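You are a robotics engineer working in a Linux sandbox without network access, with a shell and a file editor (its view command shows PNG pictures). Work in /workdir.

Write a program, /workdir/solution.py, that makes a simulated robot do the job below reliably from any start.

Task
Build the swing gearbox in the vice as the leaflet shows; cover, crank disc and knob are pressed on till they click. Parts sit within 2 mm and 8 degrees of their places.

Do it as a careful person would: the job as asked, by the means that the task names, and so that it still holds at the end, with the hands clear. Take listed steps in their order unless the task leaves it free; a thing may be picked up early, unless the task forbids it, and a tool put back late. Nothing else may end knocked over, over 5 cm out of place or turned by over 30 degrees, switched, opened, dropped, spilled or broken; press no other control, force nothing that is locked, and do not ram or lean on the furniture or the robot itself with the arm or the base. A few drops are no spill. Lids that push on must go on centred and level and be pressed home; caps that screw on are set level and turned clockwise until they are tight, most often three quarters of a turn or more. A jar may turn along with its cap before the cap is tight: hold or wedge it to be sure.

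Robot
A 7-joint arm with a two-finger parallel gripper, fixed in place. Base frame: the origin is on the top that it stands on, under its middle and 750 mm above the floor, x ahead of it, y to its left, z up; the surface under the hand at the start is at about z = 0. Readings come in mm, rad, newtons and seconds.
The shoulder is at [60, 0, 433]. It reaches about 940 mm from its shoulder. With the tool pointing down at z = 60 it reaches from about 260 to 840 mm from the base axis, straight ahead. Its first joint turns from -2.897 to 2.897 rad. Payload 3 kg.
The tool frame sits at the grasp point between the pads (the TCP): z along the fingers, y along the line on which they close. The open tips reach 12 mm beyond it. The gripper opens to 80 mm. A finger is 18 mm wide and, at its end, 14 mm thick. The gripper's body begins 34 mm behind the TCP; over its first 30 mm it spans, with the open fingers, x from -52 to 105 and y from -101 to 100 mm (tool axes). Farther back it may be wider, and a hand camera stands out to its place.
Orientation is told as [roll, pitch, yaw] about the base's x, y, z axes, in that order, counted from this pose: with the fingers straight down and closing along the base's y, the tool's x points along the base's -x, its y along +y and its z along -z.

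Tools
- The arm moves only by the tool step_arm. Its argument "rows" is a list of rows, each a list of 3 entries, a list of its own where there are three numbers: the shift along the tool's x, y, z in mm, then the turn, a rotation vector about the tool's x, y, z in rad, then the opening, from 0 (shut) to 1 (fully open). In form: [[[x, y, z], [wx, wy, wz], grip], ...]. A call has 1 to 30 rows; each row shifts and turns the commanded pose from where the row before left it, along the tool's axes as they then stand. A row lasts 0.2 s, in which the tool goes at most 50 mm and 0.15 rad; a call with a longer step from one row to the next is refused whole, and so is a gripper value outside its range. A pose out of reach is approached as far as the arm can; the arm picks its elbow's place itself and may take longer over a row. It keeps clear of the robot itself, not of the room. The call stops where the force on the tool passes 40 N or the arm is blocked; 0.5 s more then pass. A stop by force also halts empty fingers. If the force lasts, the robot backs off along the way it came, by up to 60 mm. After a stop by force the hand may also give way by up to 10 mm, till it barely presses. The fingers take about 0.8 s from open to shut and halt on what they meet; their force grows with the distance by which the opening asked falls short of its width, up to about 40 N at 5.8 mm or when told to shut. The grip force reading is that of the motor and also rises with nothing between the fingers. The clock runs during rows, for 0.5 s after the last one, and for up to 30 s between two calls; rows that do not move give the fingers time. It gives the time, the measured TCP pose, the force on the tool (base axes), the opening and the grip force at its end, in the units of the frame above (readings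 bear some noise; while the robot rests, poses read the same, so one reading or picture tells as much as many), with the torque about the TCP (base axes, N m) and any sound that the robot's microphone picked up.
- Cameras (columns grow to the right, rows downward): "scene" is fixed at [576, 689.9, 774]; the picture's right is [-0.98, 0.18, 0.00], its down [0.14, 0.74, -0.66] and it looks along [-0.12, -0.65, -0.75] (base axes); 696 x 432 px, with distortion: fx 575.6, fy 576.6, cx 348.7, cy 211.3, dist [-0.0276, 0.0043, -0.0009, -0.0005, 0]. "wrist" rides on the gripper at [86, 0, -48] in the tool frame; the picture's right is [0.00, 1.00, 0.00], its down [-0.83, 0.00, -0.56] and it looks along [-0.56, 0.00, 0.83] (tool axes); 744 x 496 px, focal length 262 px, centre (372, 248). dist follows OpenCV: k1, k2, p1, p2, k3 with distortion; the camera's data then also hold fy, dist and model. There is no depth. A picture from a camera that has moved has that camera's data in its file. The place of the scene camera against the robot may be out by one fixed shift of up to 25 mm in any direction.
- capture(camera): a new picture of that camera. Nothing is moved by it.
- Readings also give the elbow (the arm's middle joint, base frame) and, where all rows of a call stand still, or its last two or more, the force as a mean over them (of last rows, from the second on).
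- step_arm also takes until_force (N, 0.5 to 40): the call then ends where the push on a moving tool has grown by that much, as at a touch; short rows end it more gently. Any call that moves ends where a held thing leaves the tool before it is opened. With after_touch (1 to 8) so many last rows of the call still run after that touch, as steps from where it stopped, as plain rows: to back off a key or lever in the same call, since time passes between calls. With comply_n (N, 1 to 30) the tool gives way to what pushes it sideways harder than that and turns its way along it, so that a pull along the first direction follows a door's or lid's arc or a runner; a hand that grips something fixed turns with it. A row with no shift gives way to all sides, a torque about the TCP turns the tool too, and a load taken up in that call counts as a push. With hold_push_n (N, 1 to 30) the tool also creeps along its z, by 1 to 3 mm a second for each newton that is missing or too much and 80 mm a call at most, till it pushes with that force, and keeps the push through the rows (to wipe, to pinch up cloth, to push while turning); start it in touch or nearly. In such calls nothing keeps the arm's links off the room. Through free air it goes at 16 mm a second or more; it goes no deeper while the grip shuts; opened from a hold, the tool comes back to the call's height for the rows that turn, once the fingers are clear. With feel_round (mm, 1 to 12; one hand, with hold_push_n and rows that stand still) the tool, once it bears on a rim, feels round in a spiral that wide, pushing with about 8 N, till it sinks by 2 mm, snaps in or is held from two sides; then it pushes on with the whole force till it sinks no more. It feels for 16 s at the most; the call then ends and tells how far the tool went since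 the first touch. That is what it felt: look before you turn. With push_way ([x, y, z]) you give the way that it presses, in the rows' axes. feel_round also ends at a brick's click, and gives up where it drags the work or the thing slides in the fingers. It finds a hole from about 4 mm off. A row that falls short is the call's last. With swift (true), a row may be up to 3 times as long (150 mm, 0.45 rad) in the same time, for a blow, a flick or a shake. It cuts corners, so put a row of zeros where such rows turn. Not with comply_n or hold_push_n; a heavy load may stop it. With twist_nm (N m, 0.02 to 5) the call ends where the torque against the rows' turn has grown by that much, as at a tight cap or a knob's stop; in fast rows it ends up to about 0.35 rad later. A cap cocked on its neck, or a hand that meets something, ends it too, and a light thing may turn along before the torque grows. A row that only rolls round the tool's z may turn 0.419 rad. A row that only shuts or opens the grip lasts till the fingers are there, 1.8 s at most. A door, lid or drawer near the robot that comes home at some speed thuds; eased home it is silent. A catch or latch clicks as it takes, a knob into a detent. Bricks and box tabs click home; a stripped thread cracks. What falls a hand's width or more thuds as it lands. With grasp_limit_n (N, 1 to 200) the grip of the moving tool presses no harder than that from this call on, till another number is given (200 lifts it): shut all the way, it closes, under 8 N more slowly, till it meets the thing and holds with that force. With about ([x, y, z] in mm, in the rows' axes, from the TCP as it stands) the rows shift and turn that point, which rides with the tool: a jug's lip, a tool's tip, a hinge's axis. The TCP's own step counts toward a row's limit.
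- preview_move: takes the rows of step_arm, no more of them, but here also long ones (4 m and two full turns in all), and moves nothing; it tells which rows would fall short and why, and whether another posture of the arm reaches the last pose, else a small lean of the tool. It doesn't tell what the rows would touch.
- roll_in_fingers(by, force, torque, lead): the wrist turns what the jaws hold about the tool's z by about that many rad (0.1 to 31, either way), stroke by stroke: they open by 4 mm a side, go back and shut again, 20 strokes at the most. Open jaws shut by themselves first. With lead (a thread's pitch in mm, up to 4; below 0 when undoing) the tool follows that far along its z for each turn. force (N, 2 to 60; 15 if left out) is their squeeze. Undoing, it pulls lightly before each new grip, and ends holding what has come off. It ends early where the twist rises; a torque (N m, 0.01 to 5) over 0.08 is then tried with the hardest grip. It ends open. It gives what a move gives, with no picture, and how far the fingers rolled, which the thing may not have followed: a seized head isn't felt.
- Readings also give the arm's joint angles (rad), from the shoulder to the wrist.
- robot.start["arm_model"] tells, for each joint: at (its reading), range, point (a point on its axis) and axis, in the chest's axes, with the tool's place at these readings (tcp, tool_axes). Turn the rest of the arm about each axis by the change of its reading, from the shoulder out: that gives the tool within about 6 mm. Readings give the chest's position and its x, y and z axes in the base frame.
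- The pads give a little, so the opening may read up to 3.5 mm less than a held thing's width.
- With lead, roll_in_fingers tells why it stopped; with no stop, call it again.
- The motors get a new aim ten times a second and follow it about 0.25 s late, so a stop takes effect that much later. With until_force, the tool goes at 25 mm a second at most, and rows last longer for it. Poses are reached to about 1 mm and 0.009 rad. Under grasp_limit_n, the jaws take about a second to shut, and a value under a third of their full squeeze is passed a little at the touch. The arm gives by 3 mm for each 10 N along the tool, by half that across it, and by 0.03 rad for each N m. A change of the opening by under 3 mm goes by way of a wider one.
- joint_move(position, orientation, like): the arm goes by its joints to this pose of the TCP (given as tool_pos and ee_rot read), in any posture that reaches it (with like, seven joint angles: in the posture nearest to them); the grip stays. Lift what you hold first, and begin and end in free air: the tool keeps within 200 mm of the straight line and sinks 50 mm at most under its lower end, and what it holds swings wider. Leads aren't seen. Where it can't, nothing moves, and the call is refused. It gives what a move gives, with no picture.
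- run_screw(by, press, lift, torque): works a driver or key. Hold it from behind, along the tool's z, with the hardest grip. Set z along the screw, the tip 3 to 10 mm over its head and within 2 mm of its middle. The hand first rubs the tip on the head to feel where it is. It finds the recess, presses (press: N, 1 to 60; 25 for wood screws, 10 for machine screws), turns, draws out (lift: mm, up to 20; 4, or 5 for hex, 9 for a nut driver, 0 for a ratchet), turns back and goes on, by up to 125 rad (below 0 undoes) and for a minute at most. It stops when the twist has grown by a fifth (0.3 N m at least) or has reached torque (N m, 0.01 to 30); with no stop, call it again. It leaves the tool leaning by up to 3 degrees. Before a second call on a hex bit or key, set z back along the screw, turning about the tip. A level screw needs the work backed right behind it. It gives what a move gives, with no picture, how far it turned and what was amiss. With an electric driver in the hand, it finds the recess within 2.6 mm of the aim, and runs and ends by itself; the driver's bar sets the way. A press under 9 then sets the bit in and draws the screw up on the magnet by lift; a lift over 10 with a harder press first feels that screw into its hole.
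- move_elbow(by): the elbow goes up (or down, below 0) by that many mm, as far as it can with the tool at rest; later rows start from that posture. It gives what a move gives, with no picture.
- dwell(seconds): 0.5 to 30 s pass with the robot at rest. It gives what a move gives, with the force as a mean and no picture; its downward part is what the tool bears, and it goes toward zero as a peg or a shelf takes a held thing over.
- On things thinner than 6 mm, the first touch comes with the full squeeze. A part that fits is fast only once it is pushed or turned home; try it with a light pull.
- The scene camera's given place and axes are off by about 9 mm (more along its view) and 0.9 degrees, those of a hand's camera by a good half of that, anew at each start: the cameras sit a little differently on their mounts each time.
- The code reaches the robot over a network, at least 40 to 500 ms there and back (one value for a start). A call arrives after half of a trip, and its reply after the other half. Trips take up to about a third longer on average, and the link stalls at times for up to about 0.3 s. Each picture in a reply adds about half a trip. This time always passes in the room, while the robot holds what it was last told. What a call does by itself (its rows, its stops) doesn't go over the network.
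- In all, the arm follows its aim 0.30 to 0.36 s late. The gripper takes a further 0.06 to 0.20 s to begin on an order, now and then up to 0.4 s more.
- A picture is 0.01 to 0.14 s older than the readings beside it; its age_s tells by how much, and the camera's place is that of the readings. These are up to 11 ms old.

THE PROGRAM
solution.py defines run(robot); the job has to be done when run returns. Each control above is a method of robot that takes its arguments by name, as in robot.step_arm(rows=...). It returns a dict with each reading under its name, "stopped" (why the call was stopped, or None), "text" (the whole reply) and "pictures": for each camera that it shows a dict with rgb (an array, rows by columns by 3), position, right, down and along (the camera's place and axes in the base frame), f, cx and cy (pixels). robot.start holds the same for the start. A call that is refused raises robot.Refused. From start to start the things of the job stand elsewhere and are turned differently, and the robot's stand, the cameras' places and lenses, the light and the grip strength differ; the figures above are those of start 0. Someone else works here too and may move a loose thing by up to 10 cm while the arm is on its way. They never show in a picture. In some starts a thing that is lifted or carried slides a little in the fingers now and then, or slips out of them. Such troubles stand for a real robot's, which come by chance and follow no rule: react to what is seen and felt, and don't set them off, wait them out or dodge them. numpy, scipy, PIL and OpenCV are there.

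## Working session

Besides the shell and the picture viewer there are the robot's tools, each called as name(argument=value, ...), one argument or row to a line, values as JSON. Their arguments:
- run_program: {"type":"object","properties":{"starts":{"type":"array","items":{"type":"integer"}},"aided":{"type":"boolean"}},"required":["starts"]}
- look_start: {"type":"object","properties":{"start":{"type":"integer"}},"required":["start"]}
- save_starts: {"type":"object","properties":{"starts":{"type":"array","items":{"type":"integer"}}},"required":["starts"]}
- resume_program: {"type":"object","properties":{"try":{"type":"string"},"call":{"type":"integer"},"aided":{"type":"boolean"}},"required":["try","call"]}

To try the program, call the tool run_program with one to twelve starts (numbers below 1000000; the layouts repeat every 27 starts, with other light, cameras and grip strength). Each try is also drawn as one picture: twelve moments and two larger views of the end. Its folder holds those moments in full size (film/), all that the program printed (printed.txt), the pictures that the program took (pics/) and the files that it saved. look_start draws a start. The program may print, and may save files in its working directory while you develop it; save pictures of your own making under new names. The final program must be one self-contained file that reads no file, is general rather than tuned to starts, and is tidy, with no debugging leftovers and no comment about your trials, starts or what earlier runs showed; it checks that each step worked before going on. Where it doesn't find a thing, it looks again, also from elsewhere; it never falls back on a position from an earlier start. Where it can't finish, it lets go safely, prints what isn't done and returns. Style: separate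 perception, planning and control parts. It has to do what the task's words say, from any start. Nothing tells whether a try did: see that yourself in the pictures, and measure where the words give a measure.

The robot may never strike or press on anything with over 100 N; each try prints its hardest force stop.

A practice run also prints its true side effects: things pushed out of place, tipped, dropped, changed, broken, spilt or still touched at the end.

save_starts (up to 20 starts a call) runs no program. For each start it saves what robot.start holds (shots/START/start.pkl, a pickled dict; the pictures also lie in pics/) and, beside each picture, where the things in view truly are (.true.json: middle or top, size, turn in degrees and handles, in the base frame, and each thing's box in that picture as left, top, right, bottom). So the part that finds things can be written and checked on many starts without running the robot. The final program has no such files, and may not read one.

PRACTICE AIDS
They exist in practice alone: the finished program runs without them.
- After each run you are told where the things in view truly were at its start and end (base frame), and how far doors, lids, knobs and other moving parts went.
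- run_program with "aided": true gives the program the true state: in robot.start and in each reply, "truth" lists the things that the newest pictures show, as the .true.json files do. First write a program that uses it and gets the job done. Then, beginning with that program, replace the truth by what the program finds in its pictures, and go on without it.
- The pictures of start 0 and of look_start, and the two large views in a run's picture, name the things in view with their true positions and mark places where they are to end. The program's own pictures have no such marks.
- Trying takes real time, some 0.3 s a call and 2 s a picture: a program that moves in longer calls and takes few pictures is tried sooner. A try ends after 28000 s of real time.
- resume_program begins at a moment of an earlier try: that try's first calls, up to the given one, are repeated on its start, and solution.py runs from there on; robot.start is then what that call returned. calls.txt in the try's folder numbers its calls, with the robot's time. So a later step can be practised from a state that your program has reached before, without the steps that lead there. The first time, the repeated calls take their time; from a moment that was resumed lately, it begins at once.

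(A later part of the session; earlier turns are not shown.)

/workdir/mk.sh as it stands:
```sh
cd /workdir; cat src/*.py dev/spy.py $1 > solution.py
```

View /workdir/start0/pics/000_scene.png

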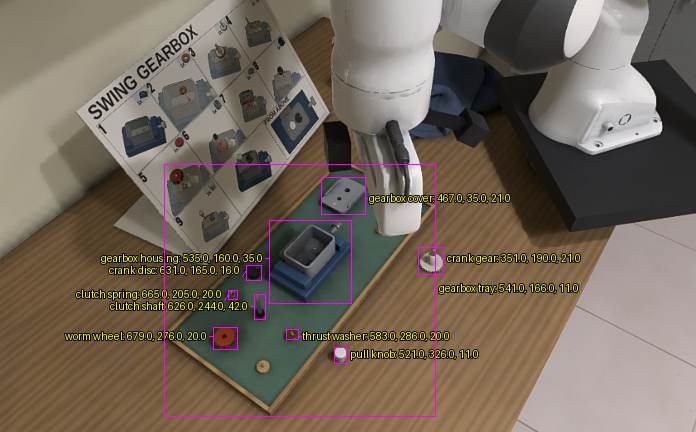

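run_program(
  starts=[112,113,114,115,116,117,118,119,120,121,122,123],
  aided=false,
)

```text
start 112: the program ran to its end; ended at 410 s after 246 calls; force stops 0; side effects: none; picture: runs/052_start112/film.png
truly, at the start (base frame, mm): thrust washer middle [385.0, 160.0, 20.0], turned 0.0 degrees; crank gear middle [619.0, 336.0, 26.0], turned 33.0 degrees; clutch shaft middle [385.0, 220.0, 42.0], turned 0.0 degrees; worm wheel middle [325.0, 235.0, 20.0], turned 0.0 degrees; clutch spring middle [385.0, 275.0, 20.0], turned 0.0 degrees; gearbox cover middle [645.0, 255.0, 21.0], turned 0.0 degrees; crank disc middle [709.0, 305.0, 21.0], turned -68.0 degrees; pull knob middle [679.0, 100.0, 11.0], turned 131.0 degrees; gearbox housing middle [508.0, 215.0, 35.0], turned 0.0 degrees; gearbox leaflet middle [558.0, 502.0, 133.0], turned -8.0 degrees; gearbox tray middle [500.0, 215.0, 11.0], turned 0.0 degrees
truly, at the end (base frame, mm): clutch shaft middle [487.0, 215.0, 60.0], turned -50.0 degrees; gearbox cover middle [500.0, 215.0, 67.0], turned 0.0 degrees; crank disc middle [511.0, 215.0, 76.0], turned 4.0 degrees; pull knob middle [487.0, 215.0, 90.0], turned 152.0 degrees; gearbox housing middle [508.0, 215.0, 35.0], turned 0.0 degrees; gearbox tray middle [500.0, 215.0, 11.0], turned 0.0 degrees; gearbox leaflet middle [558.0, 502.0, 133.0], turned -8.0 degrees
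The gearbox is built.

start 113: the program ran to its end; ended at 430 s after 258 calls; force stops 0; side effects: none; picture: runs/052_start113/film.png
truly, at the start (base frame, mm): thrust washer middle [583.0, 286.0, 20.0], turned -135.0 degrees; crank gear middle [445.0, 238.0, 21.0], turned -170.0 degrees; clutch shaft middle [626.0, 244.0, 42.0], turned -135.0 degrees; worm wheel middle [679.0, 276.0, 20.0], turned -135.0 degrees; clutch spring middle [665.0, 205.0, 20.0], turned -135.0 degrees; gearbox cover middle [467.0, 35.0, 21.0], turned -135.0 degrees; crank disc middle [667.0, 100.0, 6.0], turned 50.0 degrees; pull knob middle [533.0, 332.0, 11.0], turned -47.0 degrees; gearbox leaflet middle [723.0, -85.0, 133.0], turned -134.0 degrees; gearbox housing middle [535.0, 160.0, 35.0], turned -135.0 degrees; gearbox tray middle [541.0, 166.0, 11.0], turned -135.0 degrees; blue work shorts middle [272.0, -209.0, 29.0], its own corners (two of the hem, then the upper outer ends) [[216.0, -217.0, 2.0], [291.0, -278.0, 1.0], [291.0, -285.0, 35.0], [211.0, -271.0, 1.0]], the middle of its top edge [343.0, -264.0, 55.0], 24% lying open
truly, at the end (base frame, mm): clutch shaft middle [549.0, 175.0, 60.0], turned -134.0 degrees; gearbox cover middle [540.0, 165.0, 67.0], turned -135.0 degrees; crank disc middle [532.0, 158.0, 76.0], turned -137.0 degrees; pull knob middle [549.0, 175.0, 90.0], turned -57.0 degrees; gearbox housing middle [535.0, 160.0, 35.0], turned -135.0 degrees; gearbox tray middle [541.0, 166.0, 11.0], turned -135.0 degrees; gearbox leaflet middle [723.0, -85.0, 133.0], turned -134.0 degrees
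The gearbox is built.

start 114: the program ran to its end; ended at 393 s after 253 calls; force stops 0; side effects: none; picture: runs/052_start114/film.png
truly, at the start (base frame, mm): thrust washer middle [335.0, 210.0, 20.0], turned 0.0 degrees; crank gear middle [283.0, 346.0, 31.0], turned -36.0 degrees; clutch shaft middle [335.0, 270.0, 42.0], turned 0.0 degrees; worm wheel middle [275.0, 285.0, 20.0], turned 0.0 degrees; clutch spring middle [335.0, 325.0, 20.0], turned 0.0 degrees; gearbox cover middle [595.0, 305.0, 21.0], turned 0.0 degrees; crank disc middle [720.0, 193.0, 8.0], turned -112.0 degrees; pull knob middle [536.0, 414.0, 11.0], turned -45.0 degrees; gearbox housing middle [458.0, 265.0, 35.0], turned 0.0 degrees; gearbox tray middle [450.0, 265.0, 11.0], turned 0.0 degrees; gearbox leaflet middle [385.0, 565.0, 133.0], turned -5.0 degrees; fan head tray middle [370.0, 510.0, 645.0], turned 0.0 degrees
truly, at the end (base frame, mm): clutch shaft middle [437.0, 265.0, 60.0], turned -10.0 degrees; gearbox cover middle [450.0, 265.0, 67.0], turned 0.0 degrees; crank disc middle [462.0, 265.0, 76.0], turned 0.0 degrees; pull knob middle [437.0, 265.0, 90.0], turned -64.0 degrees; gearbox housing middle [458.0, 265.0, 35.0], turned 0.0 degrees; gearbox tray middle [450.0, 265.0, 11.0], turned 0.0 degrees; gearbox leaflet middle [385.0, 565.0, 133.0], turned -5.0 degrees
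The gearbox is built.

start 115: the program ran to its end; ended at 480 s after 301 calls; force stops 0; side effects: none; picture: runs/052_start115/film.png
truly, at the start (base frame, mm): thrust washer middle [385.0, 160.0, 20.0], turned 0.0 degrees; crank gear middle [251.0, 107.0, 21.0], turned 140.0 degrees; clutch shaft middle [385.0, 220.0, 42.0], turned 0.0 degrees; worm wheel middle [325.0, 235.0, 20.0], turned 0.0 degrees; clutch spring middle [385.0, 275.0, 20.0], turned 0.0 degrees; gearbox cover middle [645.0, 255.0, 21.0], turned 0.0 degrees; crank disc middle [772.0, 181.0, 8.0], turned -84.0 degrees; pull knob middle [493.0, 374.0, 11.0], turned 54.0 degrees; gearbox housing middle [508.0, 215.0, 35.0], turned 0.0 degrees; gearbox tray middle [500.0, 215.0, 11.0], turned 0.0 degrees
truly, at the end (base frame, mm): clutch shaft middle [487.0, 215.0, 60.0], turned -50.0 degrees; gearbox cover middle [500.0, 215.0, 67.0], turned 0.0 degrees; crank disc middle [512.0, 215.0, 76.0], turned 0.0 degrees; pull knob middle [487.0, 215.0, 90.0], turned 14.0 degrees; gearbox housing middle [508.0, 215.0, 35.0], turned 0.0 degrees; gearbox tray middle [500.0, 215.0, 11.0], turned 0.0 degrees; gearbox leaflet middle [505.0, 517.0, 133.0], turned -3.0 degrees
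crank disc: it is no longer where it was.
The gearbox is built.

start 116: the program ran to its end; ended at 532 s after 307 calls; force stops 0; side effects: none; picture: runs/052_start116/film.png
truly, at the start (base frame, mm): thrust washer middle [565.0, -210.0, 20.0], turned -180.0 degrees; crank gear middle [516.0, -393.0, 21.0], turned 81.0 degrees; clutch shaft middle [565.0, -270.0, 42.0], turned -180.0 degrees; worm wheel middle [625.0, -285.0, 20.0], turned -180.0 degrees; clutch spring middle [565.0, -325.0, 20.0], turned 180.0 degrees; gearbox cover middle [305.0, -305.0, 21.0], turned 180.0 degrees; crank disc middle [387.0, -182.0, 18.0], turned -96.0 degrees; pull knob middle [354.0, -252.0, 19.0], turned 100.0 degrees; gearbox housing middle [442.0, -265.0, 35.0], turned 180.0 degrees; gearbox tray middle [450.0, -265.0, 11.0], turned 180.0 degrees
truly, at the end (base frame, mm): clutch shaft middle [461.0, -265.0, 60.0], turned 179.0 degrees; gearbox cover middle [448.0, -265.0, 67.0], turned -180.0 degrees; crank disc middle [437.0, -265.0, 76.0], turned 176.0 degrees; pull knob middle [461.0, -265.0, 90.0], turned -128.0 degrees; gearbox housing middle [440.0, -265.0, 35.0], turned 180.0 degrees; gearbox tray middle [450.0, -265.0, 11.0], turned 180.0 degrees; gearbox leaflet middle [418.0, -549.0, 133.0], turned -174.0 degrees
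The gearbox is built.

start 117: the program ran to its end; ended at 481 s after 271 calls; force stops 0; side effects: none; picture: runs/052_start117/film.png
truly, at the start (base frame, mm): thrust washer middle [583.0, 286.0, 20.0], turned -135.0 degrees; crank gear middle [739.0, 262.0, 33.0], turned 162.0 degrees; clutch shaft middle [626.0, 244.0, 42.0], turned -135.0 degrees; worm wheel middle [679.0, 276.0, 20.0], turned -135.0 degrees; clutch spring middle [665.0, 205.0, 20.0], turned -135.0 degrees; gearbox cover middle [467.0, 35.0, 21.0], turned -135.0 degrees; crank disc middle [648.0, 117.0, 13.0], turned -162.0 degrees; pull knob middle [519.0, 317.0, 11.0], turned 176.0 degrees; gearbox housing middle [535.0, 160.0, 35.0], turned -135.0 degrees; gearbox tray middle [541.0, 166.0, 11.0], turned -135.0 degrees
truly, at the end (base frame, mm): gearbox cover middle [539.0, 165.0, 67.0], turned -135.0 degrees; crank disc middle [531.0, 157.0, 76.0], turned -134.0 degrees; pull knob middle [549.0, 174.0, 90.0], turned 162.0 degrees; gearbox housing middle [534.0, 159.0, 35.0], turned -135.0 degrees; gearbox tray middle [541.0, 166.0, 11.0], turned -135.0 degrees; gearbox leaflet middle [681.0, -84.0, 133.0], turned -130.0 degrees
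The gearbox is built.

start 118: the program ran to its end; ended at 497 s after 268 calls; force stops 0; side effects: none; picture: runs/052_start118/film.png
truly, at the start (base frame, mm): thrust washer middle [335.0, 210.0, 20.0], turned 0.0 degrees; crank gear middle [362.0, 150.0, 27.0], turned -123.0 degrees; clutch shaft middle [335.0, 270.0, 42.0], turned 0.0 degrees; worm wheel middle [275.0, 285.0, 20.0], turned 0.0 degrees; clutch spring middle [335.0, 325.0, 20.0], turned 0.0 degrees; gearbox cover middle [595.0, 305.0, 21.0], turned 0.0 degrees; crank disc middle [537.0, 387.0, 8.0], turned 0.0 degrees; pull knob middle [681.0, 285.0, 11.0], turned -90.0 degrees
truly, at the end (base frame, mm): clutch shaft middle [437.0, 265.0, 60.0], turned -10.0 degrees; gearbox cover middle [450.0, 265.0, 67.0], turned 0.0 degrees; crank disc middle [461.0, 265.0, 76.0], turned 0.0 degrees; pull knob middle [437.0, 265.0, 90.0], turned -80.0 degrees; gearbox housing middle [458.0, 265.0, 35.0], turned 0.0 degrees; gearbox tray middle [450.0, 265.0, 11.0], turned 0.0 degrees; gearbox leaflet middle [522.0, 538.0, 133.0], turned -5.0 degrees
The gearbox is built.

start 119: the program ran to its end; ended at 447 s after 264 calls; force stops 0; side effects: none; picture: runs/052_start119/film.png
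truly, at the start (base frame, mm): thrust washer middle [583.0, 286.0, 20.0], turned -135.0 degrees; crank gear middle [651.0, 53.0, 21.0], turned -125.0 degrees; clutch shaft middle [626.0, 244.0, 42.0], turned -135.0 degrees; worm wheel middle [679.0, 276.0, 20.0], turned -135.0 degrees; clutch spring middle [665.0, 205.0, 20.0], turned -135.0 degrees; gearbox cover middle [467.0, 35.0, 21.0], turned -135.0 degrees; crank disc middle [430.0, 239.0, 6.0], turned 141.0 degrees; pull knob middle [369.0, 32.0, 24.0], turned 151.0 degrees; blue work shorts middle [272.0, -209.0, 29.0], its own corners (two of the hem, then the upper outer ends) [[216.0, -217.0, 2.0], [291.0, -278.0, 1.0], [291.0, -285.0, 35.0], [211.0, -271.0, 1.0]], the middle of its top edge [343.0, -264.0, 55.0], 24% lying open; gearbox leaflet middle [754.0, -66.0, 133.0], turned -134.0 degrees
truly, at the end (base frame, mm): clutch shaft middle [549.0, 174.0, 60.0], turned -136.0 degrees; gearbox cover middle [540.0, 165.0, 67.0], turned -135.0 degrees; crank disc middle [532.0, 157.0, 76.0], turned -136.0 degrees; pull knob middle [549.0, 174.0, 90.0], turned -124.0 degrees; gearbox housing middle [534.0, 159.0, 35.0], turned -135.0 degrees; gearbox tray middle [541.0, 166.0, 11.0], turned -135.0 degrees; gearbox leaflet middle [754.0, -66.0, 133.0], turned -134.0 degrees
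The gearbox is built.

start 120: the program ran to its end; ended at 349 s after 221 calls; force stops 0; side effects: none; picture: runs/052_start120/film.png
truly, at the start (base frame, mm): thrust washer middle [335.0, 210.0, 20.0], turned 0.0 degrees; crank gear middle [468.0, 112.0, 21.0], turned 116.0 degrees; clutch shaft middle [335.0, 270.0, 42.0], turned 0.0 degrees; worm wheel middle [275.0, 285.0, 20.0], turned 0.0 degrees; clutch spring middle [335.0, 325.0, 20.0], turned 0.0 degrees; gearbox cover middle [595.0, 305.0, 21.0], turned 0.0 degrees; crank disc middle [570.0, 114.0, 8.0], turned 82.0 degrees; pull knob middle [485.0, 379.0, 11.0], turned 142.0 degrees; gearbox housing middle [458.0, 265.0, 35.0], turned 0.0 degrees; gearbox tray middle [450.0, 265.0, 11.0], turned 0.0 degrees
truly, at the end (base frame, mm): clutch shaft middle [437.0, 264.0, 60.0], turned -10.0 degrees; gearbox cover middle [450.0, 265.0, 67.0], turned 0.0 degrees; crank disc middle [461.0, 265.0, 76.0], turned 0.0 degrees; pull knob middle [437.0, 264.0, 90.0], turned 112.0 degrees; gearbox housing middle [458.0, 265.0, 35.0], turned 0.0 degrees; gearbox tray middle [450.0, 265.0, 11.0], turned 0.0 degrees; gearbox leaflet middle [508.0, 537.0, 133.0], turned 2.0 degrees
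The gearbox is built.

start 121: the program ran to its end; ended at 429 s after 245 calls; force stops 0; side effects: none; picture: runs/052_start121/film.png
truly, at the start (base frame, mm): thrust washer middle [335.0, 210.0, 20.0], turned 0.0 degrees; crank gear middle [378.0, 198.0, 29.0], turned 1.0 degrees; clutch shaft middle [335.0, 270.0, 42.0], turned 0.0 degrees; worm wheel middle [275.0, 285.0, 20.0], turned 0.0 degrees; clutch spring middle [335.0, 325.0, 20.0], turned 0.0 degrees; gearbox cover middle [595.0, 305.0, 21.0], turned 0.0 degrees; crank disc middle [517.0, 352.0, 19.0], turned 144.0 degrees; pull knob middle [465.0, 189.0, 19.0], turned 32.0 degrees; gearbox housing middle [458.0, 265.0, 35.0], turned 0.0 degrees; gearbox tray middle [450.0, 265.0, 11.0], turned 0.0 degrees; gearbox leaflet middle [510.0, 555.0, 133.0], turned 2.0 degrees
truly, at the end (base frame, mm): clutch shaft middle [437.0, 265.0, 60.0], turned -10.0 degrees; gearbox cover middle [450.0, 265.0, 67.0], turned 0.0 degrees; crank disc middle [461.0, 265.0, 76.0], turned -2.0 degrees; pull knob middle [437.0, 265.0, 90.0], turned 41.0 degrees; gearbox housing middle [458.0, 265.0, 35.0], turned 0.0 degrees; gearbox tray middle [450.0, 265.0, 11.0], turned 0.0 degrees; gearbox leaflet middle [510.0, 555.0, 133.0], turned 2.0 degrees
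The gearbox is built.

start 122: the program ran to its end; ended at 369 s after 227 calls; force stops 0; side effects: none; picture: runs/052_start122/film.png
truly, at the start (base frame, mm): thrust washer middle [335.0, 210.0, 20.0], turned 0.0 degrees; crank gear middle [486.0, 144.0, 21.0], turned -61.0 degrees; clutch shaft middle [335.0, 270.0, 42.0], turned 0.0 degrees; worm wheel middle [275.0, 285.0, 20.0], turned 0.0 degrees; clutch spring middle [335.0, 325.0, 20.0], turned 0.0 degrees; gearbox cover middle [595.0, 305.0, 21.0], turned 0.0 degrees; crank disc middle [556.0, 121.0, 8.0], turned 176.0 degrees; pull knob middle [437.0, 362.0, 24.0], turned -91.0 degrees; gearbox housing middle [458.0, 265.0, 35.0], turned 0.0 degrees; gearbox tray middle [450.0, 265.0, 11.0], turned 0.0 degrees
truly, at the end (base frame, mm): clutch shaft middle [437.0, 265.0, 60.0], turned -10.0 degrees; gearbox cover middle [450.0, 265.0, 67.0], turned 0.0 degrees; crank disc middle [461.0, 265.0, 76.0], turned 1.0 degrees; pull knob middle [437.0, 265.0, 90.0], turned -130.0 degrees; gearbox housing middle [458.0, 265.0, 35.0], turned 0.0 degrees; gearbox tray middle [450.0, 265.0, 11.0], turned 0.0 degrees; gearbox leaflet middle [559.0, 545.0, 133.0], turned -7.0 degrees
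The gearbox is built.

start 123: the program ran to its end; ended at 402 s after 245 calls; force stops 0; side effects: none; picture: runs/052_start123/film.png
truly, at the start (base frame, mm): thrust washer middle [513.0, 216.0, 20.0], turned -135.0 degrees; crank gear middle [556.0, 66.0, 31.0], turned -103.0 degrees; clutch shaft middle [555.0, 173.0, 42.0], turned -135.0 degrees; worm wheel middle [608.0, 205.0, 20.0], turned -135.0 degrees; clutch spring middle [594.0, 134.0, 20.0], turned -135.0 degrees; gearbox cover middle [396.0, -35.0, 21.0], turned -135.0 degrees; crank disc middle [652.0, 174.0, 16.0], turned -112.0 degrees; pull knob middle [349.0, 31.0, 19.0], turned 136.0 degrees; gearbox housing middle [465.0, 90.0, 35.0], turned -135.0 degrees; gearbox tray middle [470.0, 95.0, 11.0], turned -135.0 degrees; gearbox leaflet middle [695.0, -117.0, 133.0], turned -136.0 degrees
truly, at the end (base frame, mm): clutch shaft middle [478.0, 104.0, 60.0], turned -145.0 degrees; gearbox cover middle [470.0, 95.0, 67.0], turned -135.0 degrees; crank disc middle [462.0, 88.0, 76.0], turned -131.0 degrees; pull knob middle [478.0, 104.0, 90.0], turned -148.0 degrees; gearbox housing middle [464.0, 89.0, 35.0], turned -135.0 degrees; gearbox tray middle [470.0, 95.0, 11.0], turned -135.0 degrees; gearbox leaflet middle [695.0, -117.0, 133.0], turned -136.0 degrees
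The gearbox is built.
```

View /workdir/runs/052_start116/film.png

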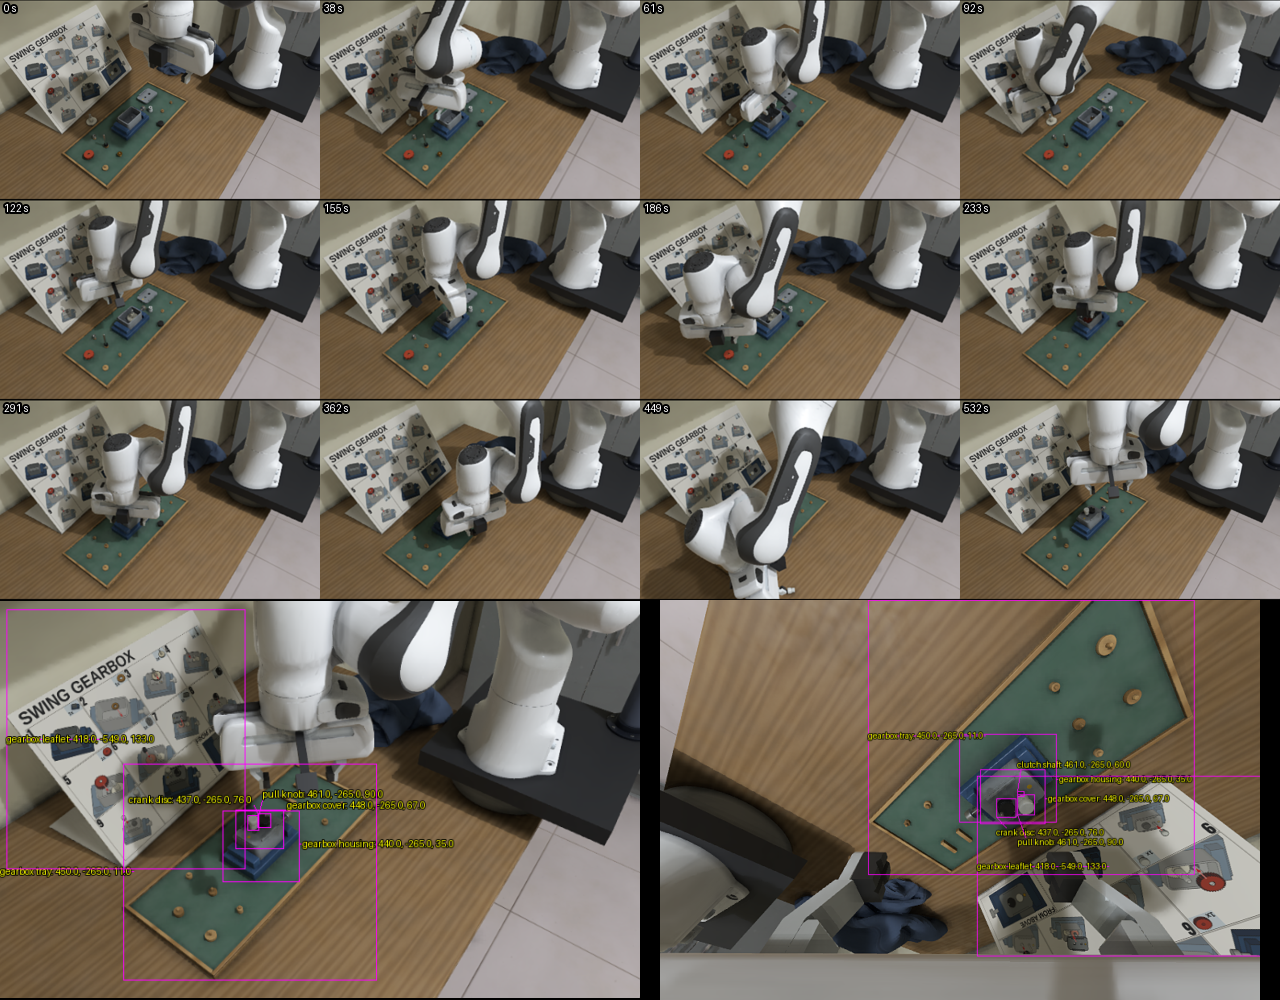

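```bash
cd /workdir; ls runs/052_start116 runs/052_start116/film; grep -h -i -c 'snap' runs/052_start1*/calls.txt; head -5 runs/052_start116/calls.txt; cat dev/spy.py; cat dev/drops2.py
```

```text
runs/052_start116:
calls.txt
film
film.png
pics
printed.txt
solution.py

runs/052_start116/film:
00_0s.png
01_38s.png
02_61s.png
03_92s.png
04_122s.png
05_155s.png
06_186s.png
07_233s.png
08_291s.png
09_362s.png
10_449s.png
11_532s.png
0
0
0
0
0
0
0
0
0
0
0
0
1 0.1 s capture
2 0.3 s capture
3 3.9 s step_arm
4 4.0 s capture
5 7.0 s joint_move


# ---- development only
import pickle as _pk, time as _time, sys as _sys, traceback as _tb
np.set_printoptions(precision=2,suppress=True,linewidth=200)
_LOG=open('notes.txt','w')
def note(*a): print('#',*[np.r_[x[:3,3],tilt_of(x)].round(1) if getattr(x,'shape',0)==(4,4) else '%.2f'%x if isinstance(x,(float,np.floating)) else np.array(x) if isinstance(x,tuple) else x for x in a],file=_LOG,flush=True)
class Spy:
    def __init__(s,robot):
        s.r=robot; s.start=robot.start; s.Refused=robot.Refused; s.log=[]; s.last=robot.start; s.truth={}; s.n=0; s.note(robot.start); s.job=None
    def note(s,o):
        for t in o.get('truth') or []: s.truth[t['name']]=dict(t,n=s.n)
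    def state(s):
        j=s.job
        if j is None or j.place is None: return None
        pl=j.place
        return dict(tray=pl.tray.pose,vice=pl.vice.pose,mount=pl.mount,cast=pl.cast,leaflet=pl.obstacles[2].pose,poses={p.name:P.copy() for p,P in pl.poses.items()},part=j.part and j.part.name,held=None if j.held is None else j.held.copy(),fitted=[p.name for p in pl.fitted],doubtful=[p.name for p in pl.doubtful])
    def __getattr__(s,name):
        def call(**kw):
            f=_sys._getframe(1); st=[]; part=None
            while f:
                st.append(f.f_code.co_name)
                if part is None and isinstance(f.f_locals.get('part'),Part): part=f.f_locals['part'].name
                f=f.f_back
            st=[x for x in st[:st.index('build') if 'build' in st else 4][::-1] if x not in('_order','view','fit')]
            try: o=getattr(s.r,name)(**kw)
            except s.Refused as e: note('REFUSED',name,str(e)); raise
            s.n+=1; s.note(o); tag='/'.join(st)
            if name=='capture':
                pic=dict(o['pictures'][kw['camera']]); f=f'x{len(s.log):03d}.png'; cv2.imwrite(f,pic.pop('rgb')[...,::-1])
                s.log.append(dict(pic,file=f,tag=tag,part=part,n=s.n,truth=dict(s.truth),state=s.state(),read={k:v for k,v in s.last.items() if k not in('pictures','truth','text','arm_model')}))
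                print(s.n,tag,f,file=_LOG,flush=True)
            else:
                s.last=o; P=shift(*o['tool_pos']); P[:3,:3]=Rotation.from_euler('xyz',o['ee_rot']).as_matrix(); P=P@FINGERS_DOWN; ex=''
                if s.job and s.job.place:
                    P=inv(s.job.place.vice.pose)@P; r=s.job.router.arm_room(np.array(o['joint angles']),s.job.place.obstacles); ex=' ARM%.0f'%r if r<20 else ''
                extra=[l for l in o['text'].splitlines() if 'heard' in l]
                print(s.n,'%.0fs'%o['time_s'],tag,P[:3,3].round(1),'y%.0f'%yaw_of(P),'F',np.array(o['ft_force']).round(0),'w',o['grip_width'],'q3 %.1f'%o['joint angles'][2]+ex,(o['stopped'] or '')[:110],*extra,file=_LOG,flush=True)
            return o
        return call
_Job=Job; _run=run
def Job(robot):
    robot.job=_Job(robot); return robot.job
def run(robot):
    spy=Spy(robot); _pk.dump({k:v for k,v in robot.start.items() if k!='pictures'},open('start.pkl','wb'))
    try: _run(spy)
    except Exception: note(_tb.format_exc()); raise
    finally: _pk.dump(spy.log,open('log.pkl','wb')); note('cpu',_time.process_time())


_bring=_Job.bring; _dropped=set()
def bring(job,part):
    if part in _dropped or part not in job.todrop: return _bring(job,part)
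    _dropped.add(part); arm,pl,rng=job.arm,job.place,job.rng; job.lift()
    goal=job.tool_at(part.hover+12,(0,0)); way=(goal-arm.tool)[:3,3]*(1,1,0); D=norm(way)
    f=rng.uniform(0.1,1-(75 if part in (WASHER,SPRING) else 25)/max(D,90))
    job.go([shift(*way*f+(0,0,max(0,goal[2,3]-arm.tool[2,3])))@arm.tool])
    v=(way/D*rng.uniform(3,12)@arm.tool[:3,:3]).tolist(); g=min(1,(arm.opening+8)/80)
    arm._order(arm.robot.step_arm,arm.aim@shift(*np.multiply(v,4)),rows=[[v,[0,0,0],0]]+[[v,[0,0,0],g]]*3)
    arm.grip=g; arm.robot.dwell(seconds=0.5); arm.set_opening(0); raise Setback('DROP')
_Job.bring=bring
_build=_Job.build
def build(job):
    s=job.arm.robot.start; job.rng=np.random.default_rng(int(s['pictures']['wrist']['rgb'].astype(int).sum())+SEED)
    job.todrop=[PARTS[i] for i in job.rng.choice(8,NDROP,replace=False)]; _build(job)
_Job.build=build
```

```bash
cd /workdir && sh mk.sh && cat dev/t_sum.py
```

```text
from lib import *
import re
runs=sorted(os.path.basename(d) for a in sys.argv[1:] for d in glob.glob('/workdir/runs/'+a+'*'))
for d in runs:
    T=open(f'/workdir/runs/{d}/notes.txt').read(); L=getlog(d)
    num=lambda k,i=0:[float(l.split()[len(k.split())+1+i]) for l in T.splitlines() if l.startswith('# '+k+' ')] or [np.nan]
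    worst={}
    for l in L:
        s=l['state']; h=l['truth'].get('gearbox housing')
        if not s or not h or h['n']!=l['n']: continue
        V=shift(*h['centre'][:2])@turn(z=h['yaw'])@shift(-8.25)
        for p in PARTS:
            t=l['truth'].get(p.name)
            if t and t['n']==l['n'] and (p.name in s['fitted'] or l['tag'].startswith('inspect') and l['part']==p.name):
                e=carry(inv(V),t['centre'])-boxc(Body(p.shape,shift(*p.seat))); worst[p.name]=(norm(e[:2]),e[2],min(t.get('tilt',0),180-t.get('tilt',0)),p.keyed*abs(wrapped(t['yaw']-h['yaw'])))
    W=np.array(list(worst.values()) or [[0]*4])
    F=max(norm(np.array(m.split(),float)) for m in re.findall(r'F \[(.*?)\]',T))
    print(d,'n',len(worst),'xy %.1f z %.1f..%.1f tilt %.0f yaw %.0f'%(W[:,0].max(),W[:,1].min(),W[:,1].max(),W[:,2].max(),W[:,3].max()),'| thr',len(num('thread'))-9,'insp %.1f'%min(num('inspect')),'pre %.1f %.1f'%(min(num('pregrasp')),max(num('pregrasp',1))),'blue %.2f'%min(num('blue')),'snaps',T.count('heard: snap'),'F %.0f'%F,'ARM',min([int(x) for x in re.findall(r'ARM(-?\d+)',T)] or [99]),*set(re.findall(r'heard: (?!snap)(.*)',T)))
    for l in T.splitlines():
        if re.match('# (SAG|SETBACK|Trace|REFUSED)',l): print('     ',l[:150])
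```

run_program(
  starts=[124,125,126,127,128,129,130,131,132,133,134,135],
  aided=true,
)

```text
start 124: the program ran to its end; ended at 390 s after 236 calls; force stops 0; side effects: none; picture: runs/053_start124/film.png
truly, at the start (base frame, mm): thrust washer middle [385.0, -88.0, 20.0], turned -45.0 degrees; crank gear middle [555.0, 6.0, 21.0], turned -19.0 degrees; clutch shaft middle [428.0, -46.0, 42.0], turned -45.0 degrees; worm wheel middle [396.0, 7.0, 20.0], turned -45.0 degrees; clutch spring middle [467.0, -7.0, 20.0], turned -45.0 degrees; gearbox cover middle [636.0, -205.0, 21.0], turned -45.0 degrees; crank disc middle [504.0, -254.0, 19.0], turned -57.0 degrees; pull knob middle [436.0, -158.0, 19.0], turned 10.0 degrees; gearbox housing middle [511.0, -136.0, 35.0], turned -45.0 degrees; gearbox tray middle [506.0, -131.0, 11.0], turned -45.0 degrees; gearbox leaflet middle [729.0, 63.0, 133.0], turned -42.0 degrees
truly, at the end (base frame, mm): clutch shaft middle [496.0, -121.0, 60.0], turned -105.0 degrees; gearbox cover middle [506.0, -131.0, 67.0], turned -45.0 degrees; crank disc middle [513.0, -139.0, 76.0], turned -45.0 degrees; pull knob middle [496.0, -121.0, 90.0], turned 15.0 degrees; gearbox housing middle [511.0, -136.0, 35.0], turned -45.0 degrees; gearbox tray middle [506.0, -131.0, 11.0], turned -45.0 degrees; gearbox leaflet middle [729.0, 63.0, 133.0], turned -42.0 degrees
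The gearbox is built.

start 125: the program ran to its end; ended at 410 s after 246 calls; force stops 0; side effects: none; picture: runs/053_start125/film.png
truly, at the start (base frame, mm): thrust washer middle [335.0, 210.0, 20.0], turned 0.0 degrees; crank gear middle [476.0, 340.0, 31.0], turned 133.0 degrees; clutch shaft middle [335.0, 270.0, 42.0], turned 0.0 degrees; worm wheel middle [275.0, 285.0, 20.0], turned 0.0 degrees; clutch spring middle [335.0, 325.0, 20.0], turned 0.0 degrees; gearbox cover middle [595.0, 305.0, 21.0], turned 0.0 degrees; crank disc middle [328.0, 396.0, 8.0], turned 148.0 degrees; pull knob middle [495.0, 152.0, 11.0], turned -33.0 degrees; gearbox housing middle [458.0, 265.0, 35.0], turned 0.0 degrees; gearbox tray middle [450.0, 265.0, 11.0], turned 0.0 degrees; gearbox leaflet middle [477.0, 558.0, 133.0], turned -2.0 degrees
truly, at the end (base frame, mm): clutch shaft middle [437.0, 265.0, 60.0], turned -12.0 degrees; gearbox cover middle [450.0, 265.0, 67.0], turned 0.0 degrees; crank disc middle [461.0, 265.0, 76.0], turned 1.0 degrees; pull knob middle [437.0, 265.0, 90.0], turned -13.0 degrees; gearbox housing middle [458.0, 265.0, 35.0], turned 0.0 degrees; gearbox tray middle [450.0, 265.0, 11.0], turned 0.0 degrees; gearbox leaflet middle [477.0, 558.0, 133.0], turned -2.0 degrees
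The gearbox is built.

start 126: the program ran to its end; ended at 383 s after 229 calls; force stops 0; side effects: none; picture: runs/053_start126/film.png
truly, at the start (base frame, mm): thrust washer middle [335.0, 210.0, 20.0], turned 0.0 degrees; crank gear middle [430.0, 386.0, 26.0], turned -172.0 degrees; clutch shaft middle [335.0, 270.0, 42.0], turned 0.0 degrees; worm wheel middle [275.0, 285.0, 20.0], turned 0.0 degrees; clutch spring middle [335.0, 325.0, 20.0], turned 0.0 degrees; gearbox cover middle [595.0, 305.0, 21.0], turned 0.0 degrees; crank disc middle [665.0, 322.0, 21.0], turned -177.0 degrees; pull knob middle [388.0, 203.0, 19.0], turned -116.0 degrees; gearbox housing middle [458.0, 265.0, 35.0], turned 0.0 degrees; gearbox tray middle [450.0, 265.0, 11.0], turned 0.0 degrees; gearbox leaflet middle [508.0, 567.0, 133.0], turned -4.0 degrees
truly, at the end (base frame, mm): clutch shaft middle [437.0, 265.0, 60.0], turned -10.0 degrees; gearbox cover middle [450.0, 265.0, 67.0], turned 0.0 degrees; crank disc middle [461.0, 265.0, 76.0], turned 1.0 degrees; pull knob middle [437.0, 265.0, 90.0], turned -116.0 degrees; gearbox housing middle [458.0, 265.0, 35.0], turned 0.0 degrees; gearbox tray middle [450.0, 265.0, 11.0], turned 0.0 degrees; gearbox leaflet middle [508.0, 567.0, 133.0], turned -4.0 degrees
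The gearbox is built.

start 127: the program ran to its end; ended at 397 s after 244 calls; force stops 0; side effects: none; picture: runs/053_start127/film.png
truly, at the start (base frame, mm): thrust washer middle [335.0, 210.0, 20.0], turned 0.0 degrees; crank gear middle [443.0, 112.0, 21.0], turned -88.0 degrees; clutch shaft middle [335.0, 270.0, 42.0], turned 0.0 degrees; worm wheel middle [275.0, 285.0, 20.0], turned 0.0 degrees; clutch spring middle [335.0, 325.0, 20.0], turned 0.0 degrees; gearbox cover middle [595.0, 305.0, 21.0], turned 0.0 degrees; crank disc middle [690.0, 288.0, 8.0], turned 20.0 degrees; pull knob middle [419.0, 388.0, 11.0], turned -149.0 degrees; gearbox housing middle [458.0, 265.0, 35.0], turned 0.0 degrees; gearbox tray middle [450.0, 265.0, 11.0], turned 0.0 degrees
truly, at the end (base frame, mm): gearbox cover middle [450.0, 265.0, 67.0], turned 0.0 degrees; crank disc middle [461.0, 265.0, 76.0], turned 0.0 degrees; pull knob middle [437.0, 265.0, 90.0], turned 171.0 degrees; gearbox housing middle [458.0, 265.0, 35.0], turned 0.0 degrees; gearbox tray middle [450.0, 265.0, 11.0], turned 0.0 degrees; gearbox leaflet middle [432.0, 561.0, 133.0], turned 4.0 degrees
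The gearbox is built.

start 128: the program ran to its end; ended at 461 s after 252 calls; force stops 0; side effects: none; picture: runs/053_start128/film.png
truly, at the start (base frame, mm): thrust washer middle [477.0, 180.0, 20.0], turned -135.0 degrees; crank gear middle [600.0, 1.0, 21.0], turned 144.0 degrees; clutch shaft middle [520.0, 138.0, 42.0], turned -135.0 degrees; worm wheel middle [573.0, 170.0, 20.0], turned -135.0 degrees; clutch spring middle [559.0, 99.0, 20.0], turned -135.0 degrees; gearbox cover middle [361.0, -71.0, 21.0], turned -135.0 degrees; crank disc middle [450.0, -26.0, 16.0], turned 177.0 degrees; pull knob middle [491.0, -4.0, 19.0], turned 17.0 degrees; gearbox leaflet middle [652.0, -156.0, 133.0], turned -133.0 degrees; gearbox housing middle [429.0, 54.0, 35.0], turned -135.0 degrees; gearbox tray middle [435.0, 60.0, 11.0], turned -135.0 degrees
truly, at the end (base frame, mm): clutch shaft middle [443.0, 68.0, 60.0], turned -145.0 degrees; gearbox cover middle [434.0, 59.0, 67.0], turned -135.0 degrees; crank disc middle [426.0, 52.0, 76.0], turned -135.0 degrees; pull knob middle [443.0, 68.0, 90.0], turned -9.0 degrees; gearbox housing middle [428.0, 53.0, 35.0], turned -135.0 degrees; gearbox tray middle [435.0, 60.0, 11.0], turned -135.0 degrees; gearbox leaflet middle [652.0, -156.0, 133.0], turned -133.0 degrees
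The gearbox is built.

start 129: the program ran to its end; ended at 513 s after 288 calls; force stops 0; side effects: none; picture: runs/053_start129/film.png
truly, at the start (base frame, mm): thrust washer middle [548.0, 251.0, 20.0], turned -135.0 degrees; crank gear middle [549.0, 37.0, 34.0], turned 9.0 degrees; clutch shaft middle [590.0, 208.0, 42.0], turned -135.0 degrees; worm wheel middle [644.0, 240.0, 20.0], turned -135.0 degrees; clutch spring middle [629.0, 170.0, 20.0], turned -135.0 degrees; gearbox cover middle [431.0, 0.0, 21.0], turned -135.0 degrees; crank disc middle [672.0, 83.0, 8.0], turned 158.0 degrees; pull knob middle [261.0, 56.0, 11.0], turned -173.0 degrees; gearbox housing middle [500.0, 125.0, 35.0], turned -135.0 degrees; gearbox tray middle [506.0, 131.0, 11.0], turned -135.0 degrees
truly, at the end (base frame, mm): clutch shaft middle [512.0, 138.0, 60.0], turned -135.0 degrees; gearbox cover middle [503.0, 129.0, 67.0], turned -135.0 degrees; crank disc middle [495.0, 121.0, 76.0], turned -136.0 degrees; pull knob middle [512.0, 138.0, 90.0], turned 68.0 degrees; gearbox housing middle [498.0, 123.0, 35.0], turned -135.0 degrees; gearbox tray middle [506.0, 131.0, 11.0], turned -135.0 degrees; gearbox leaflet middle [674.0, -109.0, 133.0], turned -133.0 degrees
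crank disc: it is no longer where it was.
The gearbox is built.

start 130: the program ran to its end; ended at 414 s after 227 calls; force stops 0; side effects: none; picture: runs/053_start130/film.png
truly, at the start (base frame, mm): thrust washer middle [385.0, -88.0, 20.0], turned -45.0 degrees; crank gear middle [490.0, 64.0, 21.0], turned 139.0 degrees; clutch shaft middle [428.0, -46.0, 42.0], turned -45.0 degrees; worm wheel middle [396.0, 7.0, 20.0], turned -45.0 degrees; clutch spring middle [467.0, -7.0, 20.0], turned -45.0 degrees; gearbox cover middle [636.0, -205.0, 21.0], turned -45.0 degrees; crank disc middle [513.0, -306.0, 8.0], turned 93.0 degrees; pull knob middle [571.0, -250.0, 19.0], turned 40.0 degrees; gearbox housing middle [511.0, -136.0, 35.0], turned -45.0 degrees; gearbox tray middle [506.0, -131.0, 11.0], turned -45.0 degrees
truly, at the end (base frame, mm): clutch shaft middle [496.0, -122.0, 60.0], turned -95.0 degrees; gearbox cover middle [506.0, -131.0, 67.0], turned -45.0 degrees; crank disc middle [513.0, -138.0, 76.0], turned -45.0 degrees; pull knob middle [496.0, -122.0, 90.0], turned 55.0 degrees; gearbox housing middle [511.0, -136.0, 35.0], turned -45.0 degrees; gearbox tray middle [506.0, -131.0, 11.0], turned -45.0 degrees; gearbox leaflet middle [615.0, 132.0, 133.0], turned -44.0 degrees
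The gearbox is built.

start 131: the program ran to its end; ended at 409 s after 253 calls; force stops 0; side effects: none; picture: runs/053_start131/film.png
truly, at the start (base frame, mm): thrust washer middle [385.0, 160.0, 20.0], turned 0.0 degrees; crank gear middle [431.0, 134.0, 31.0], turned 6.0 degrees; clutch shaft middle [385.0, 220.0, 42.0], turned 0.0 degrees; worm wheel middle [325.0, 235.0, 20.0], turned 0.0 degrees; clutch spring middle [385.0, 275.0, 20.0], turned 0.0 degrees; gearbox cover middle [645.0, 255.0, 21.0], turned 0.0 degrees; crank disc middle [732.0, 257.0, 8.0], turned -51.0 degrees; pull knob middle [436.0, 364.0, 11.0], turned -92.0 degrees; gearbox housing middle [508.0, 215.0, 35.0], turned 0.0 degrees; gearbox tray middle [500.0, 215.0, 11.0], turned 0.0 degrees
truly, at the end (base frame, mm): clutch shaft middle [487.0, 215.0, 60.0], turned -50.0 degrees; gearbox cover middle [500.0, 215.0, 67.0], turned 0.0 degrees; crank disc middle [511.0, 215.0, 76.0], turned 2.0 degrees; pull knob middle [487.0, 215.0, 90.0], turned -142.0 degrees; gearbox housing middle [508.0, 215.0, 35.0], turned 0.0 degrees; gearbox tray middle [500.0, 215.0, 11.0], turned 0.0 degrees; gearbox leaflet middle [489.0, 493.0, 133.0], turned 1.0 degrees
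The gearbox is built.

start 132: the program ran to its end; ended at 497 s after 304 calls; force stops 0; side effects: none; picture: runs/053_start132/film.png
truly, at the start (base frame, mm): thrust washer middle [335.0, 210.0, 20.0], turned 0.0 degrees; crank gear middle [525.0, 387.0, 26.0], turned 31.0 degrees; clutch shaft middle [335.0, 270.0, 42.0], turned 0.0 degrees; worm wheel middle [275.0, 285.0, 20.0], turned 0.0 degrees; clutch spring middle [335.0, 325.0, 20.0], turned 0.0 degrees; gearbox cover middle [595.0, 305.0, 21.0], turned 0.0 degrees; crank disc middle [359.0, 424.0, 8.0], turned 174.0 degrees; pull knob middle [477.0, 131.0, 11.0], turned -87.0 degrees; gearbox housing middle [458.0, 265.0, 35.0], turned 0.0 degrees; gearbox tray middle [450.0, 265.0, 11.0], turned 0.0 degrees; gearbox leaflet middle [460.0, 561.0, 133.0], turned 0.0 degrees
truly, at the end (base frame, mm): clutch shaft middle [438.0, 265.0, 60.0], turned -10.0 degrees; gearbox cover middle [450.0, 265.0, 67.0], turned 0.0 degrees; crank disc middle [461.0, 265.0, 76.0], turned 2.0 degrees; pull knob middle [438.0, 265.0, 90.0], turned -66.0 degrees; gearbox housing middle [458.0, 265.0, 35.0], turned 0.0 degrees; gearbox tray middle [450.0, 265.0, 11.0], turned 0.0 degrees; gearbox leaflet middle [460.0, 561.0, 133.0], turned 0.0 degrees
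pull knob: the held thing left the tool.
The gearbox is built.

start 133: the program ran to its end; ended at 540 s after 296 calls; force stops 0; side effects: none; picture: runs/053_start133/film.png
truly, at the start (base frame, mm): thrust washer middle [583.0, 286.0, 20.0], turned -135.0 degrees; crank gear middle [586.0, 419.0, 11.0], turned 35.0 degrees; clutch shaft middle [626.0, 244.0, 42.0], turned -135.0 degrees; worm wheel middle [679.0, 276.0, 20.0], turned -135.0 degrees; clutch spring middle [665.0, 205.0, 20.0], turned -135.0 degrees; gearbox cover middle [467.0, 35.0, 21.0], turned -135.0 degrees; crank disc middle [617.0, 109.0, 21.0], turned -22.0 degrees; pull knob middle [530.0, 236.0, 19.0], turned 67.0 degrees
truly, at the end (base frame, mm): gearbox cover middle [540.0, 165.0, 67.0], turned -135.0 degrees; crank disc middle [532.0, 157.0, 76.0], turned -139.0 degrees; pull knob middle [549.0, 174.0, 90.0], turned -45.0 degrees; gearbox housing middle [534.0, 159.0, 35.0], turned -135.0 degrees; gearbox tray middle [541.0, 166.0, 11.0], turned -135.0 degrees; gearbox leaflet middle [717.0, -72.0, 133.0], turned -137.0 degrees
The gearbox is built.

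start 134: the program ran to its end; ended at 532 s after 307 calls; force stops 0; side effects: none; picture: runs/053_start134/film.png
truly, at the start (base frame, mm): thrust washer middle [385.0, -88.0, 20.0], turned -45.0 degrees; crank gear middle [537.0, 10.0, 26.0], turned 43.0 degrees; clutch shaft middle [428.0, -46.0, 42.0], turned -45.0 degrees; worm wheel middle [396.0, 7.0, 20.0], turned -45.0 degrees; clutch spring middle [467.0, -7.0, 20.0], turned -45.0 degrees; gearbox cover middle [636.0, -205.0, 21.0], turned -45.0 degrees; crank disc middle [338.0, -148.0, 8.0], turned 161.0 degrees; pull knob middle [559.0, -284.0, 19.0], turned -176.0 degrees; gearbox housing middle [511.0, -136.0, 35.0], turned -45.0 degrees; gearbox tray middle [506.0, -131.0, 11.0], turned -45.0 degrees; gearbox leaflet middle [752.0, 27.0, 133.0], turned -38.0 degrees
truly, at the end (base frame, mm): clutch shaft middle [497.0, -121.0, 60.0], turned -105.0 degrees; gearbox cover middle [506.0, -131.0, 67.0], turned -45.0 degrees; crank disc middle [514.0, -139.0, 76.0], turned -45.0 degrees; pull knob middle [497.0, -121.0, 90.0], turned -172.0 degrees; gearbox housing middle [511.0, -136.0, 35.0], turned -45.0 degrees; gearbox tray middle [506.0, -131.0, 11.0], turned -45.0 degrees; gearbox leaflet middle [752.0, 27.0, 133.0], turned -38.0 degrees
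pull knob: it is no longer where it was.
The gearbox is built.

start 135: the program ran to its end; ended at 406 s after 219 calls; force stops 0; side effects: none; picture: runs/053_start135/film.png
truly, at the start (base frame, mm): thrust washer middle [583.0, 286.0, 20.0], turned -135.0 degrees; crank gear middle [351.0, 190.0, 21.0], turned -141.0 degrees; clutch shaft middle [626.0, 244.0, 42.0], turned -135.0 degrees; worm wheel middle [679.0, 276.0, 20.0], turned -135.0 degrees; clutch spring middle [665.0, 205.0, 20.0], turned -135.0 degrees; gearbox cover middle [467.0, 35.0, 21.0], turned -135.0 degrees; crank disc middle [631.0, 165.0, 16.0], turned -175.0 degrees; pull knob middle [521.0, 326.0, 11.0], turned -154.0 degrees; gearbox leaflet middle [657.0, -90.0, 133.0], turned -127.0 degrees; blue work shorts middle [272.0, -209.0, 29.0], its own corners (two of the hem, then the upper outer ends) [[216.0, -217.0, 2.0], [291.0, -278.0, 1.0], [291.0, -285.0, 35.0], [211.0, -271.0, 1.0]], the middle of its top edge [343.0, -264.0, 55.0], 24% lying open; gearbox housing middle [535.0, 160.0, 35.0], turned -135.0 degrees; gearbox tray middle [541.0, 166.0, 11.0], turned -135.0 degrees
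truly, at the end (base frame, mm): gearbox cover middle [541.0, 166.0, 67.0], turned -135.0 degrees; crank disc middle [532.0, 158.0, 76.0], turned -134.0 degrees; pull knob middle [550.0, 175.0, 90.0], turned -164.0 degrees; gearbox housing middle [535.0, 160.0, 35.0], turned -135.0 degrees; gearbox tray middle [541.0, 166.0, 11.0], turned -135.0 degrees; gearbox leaflet middle [657.0, -90.0, 133.0], turned -127.0 degrees
The gearbox is built.
```

```bash
cd /workdir && ./py t_sum.py 053; df -h /workdir | tail -1
```

```text
053_start124 n 8 xy 1.5 z 0.0..1.2 tilt 0 yaw 0 | thr 0 insp -0.5 pre 1.1 0.8 blue 0.88 snaps 3 F 4 ARM 99
      # SAG [[1.5, 0.0], [0.8, 2.8], [0.7, 3.5], [-0.1, 6.5]]
053_start125 n 8 xy 1.0 z 0.0..1.2 tilt 0 yaw 1 | thr 0 insp -0.8 pre 1.5 0.8 blue 0.89 snaps 3 F 10 ARM 99
053_start126 n 8 xy 1.0 z 0.0..1.2 tilt 0 yaw 1 | thr 0 insp -0.0 pre 1.5 0.5 blue 0.90 snaps 3 F 4 ARM 99
      # SAG [[0.3, 0.0], [0.6, 2.3], [0.8, 3.4], [-1.1, 6.7]]
053_start127 n 8 xy 1.2 z 0.0..1.2 tilt 0 yaw 0 | thr 0 insp -1.0 pre 1.4 0.3 blue 0.91 snaps 3 F 2 ARM 99
053_start128 n 8 xy 0.9 z 0.0..1.2 tilt 0 yaw 0 | thr 0 insp -1.2 pre 1.5 0.5 blue 0.85 snaps 3 F 2 ARM 99
      # SAG [[0.6, 0.0], [0.4, 2.1], [-1.4, 4.4], [-1.8, 5.4]]
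053_start129 n 8 xy 1.1 z 0.0..1.2 tilt 0 yaw 1 | thr 0 insp -0.4 pre -8.7 0.7 blue 0.86 snaps 3 F 3 ARM 99
      # SAG [[0.0, 0.0], [1.5, 1.7], [1.2, 4.1], [0.3, 5.4]]
      # SETBACK crank disc it is no longer where it was
053_start130 n 8 xy 1.2 z 0.0..1.2 tilt 0 yaw 0 | thr 0 insp -0.9 pre 1.7 1.0 blue 0.86 snaps 3 F 2 ARM 99
      # SAG [[2.4, 0.0], [2.1, 2.1], [1.0, 4.6], [0.2, 5.6]]
053_start131 n 8 xy 0.2 z 0.0..1.2 tilt 0 yaw 2 | thr 0 insp -0.2 pre 0.9 0.6 blue 0.89 snaps 3 F 5 ARM 99
      # SAG [[-0.8, 0.0], [-1.4, 1.8], [-1.5, 1.9], [-2.2, 5.7], [-2.1, 6.8], [-2.5, 8.6]]
053_start132 n 8 xy 1.2 z 0.0..1.2 tilt 0 yaw 2 | thr 0 insp -0.6 pre 0.9 0.9 blue 0.86 snaps 3 F 4 ARM 99
      # SETBACK pull knob the held thing left the tool
053_start133 n 8 xy 1.0 z 0.0..1.2 tilt 0 yaw 4 | thr 0 insp -0.5 pre 0.7 0.9 blue 0.86 snaps 3 F 3 ARM 99
      # SAG [[1.9, 0.0], [1.3, 1.7], [1.0, 1.8], [-0.4, 6.5], [-0.4, 7.8], [-0.8, 9.5]]
      # SAG [[0.0, 0.0], [-0.0, 0.0], [-0.6, 3.4], [-0.9, 5.7], [-1.2, 8.0], [-1.2, 12.0], [-1.2, 12.4]]
      # SAG [[-0.8, 0.0], [-1.9, 1.6], [-1.7, 4.4], [1.0, 6.0]]
053_start134 n 8 xy 1.5 z 0.0..1.2 tilt 0 yaw 0 | thr 0 insp -0.7 pre -7.0 0.6 blue 0.81 snaps 3 F 3 ARM 99
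      # SAG [[2.0, 0.0], [1.7, 0.0], [0.9, 2.9], [1.3, 3.0], [0.0, 11.4], [0.0, 11.6], [0.1, 11.5]]
      # SAG [[1.0, 0.0], [1.5, 1.9], [-0.7, 4.3], [-0.5, 5.4]]
      # SETBACK pull knob it is no longer where it was
053_start135 n 8 xy 1.1 z 0.0..1.2 tilt 0 yaw 1 | thr 0 insp -0.7 pre 1.9 0.8 blue 0.84 snaps 3 F 2 ARM 99
/dev/vda        252G   14G   68G  17% /
```

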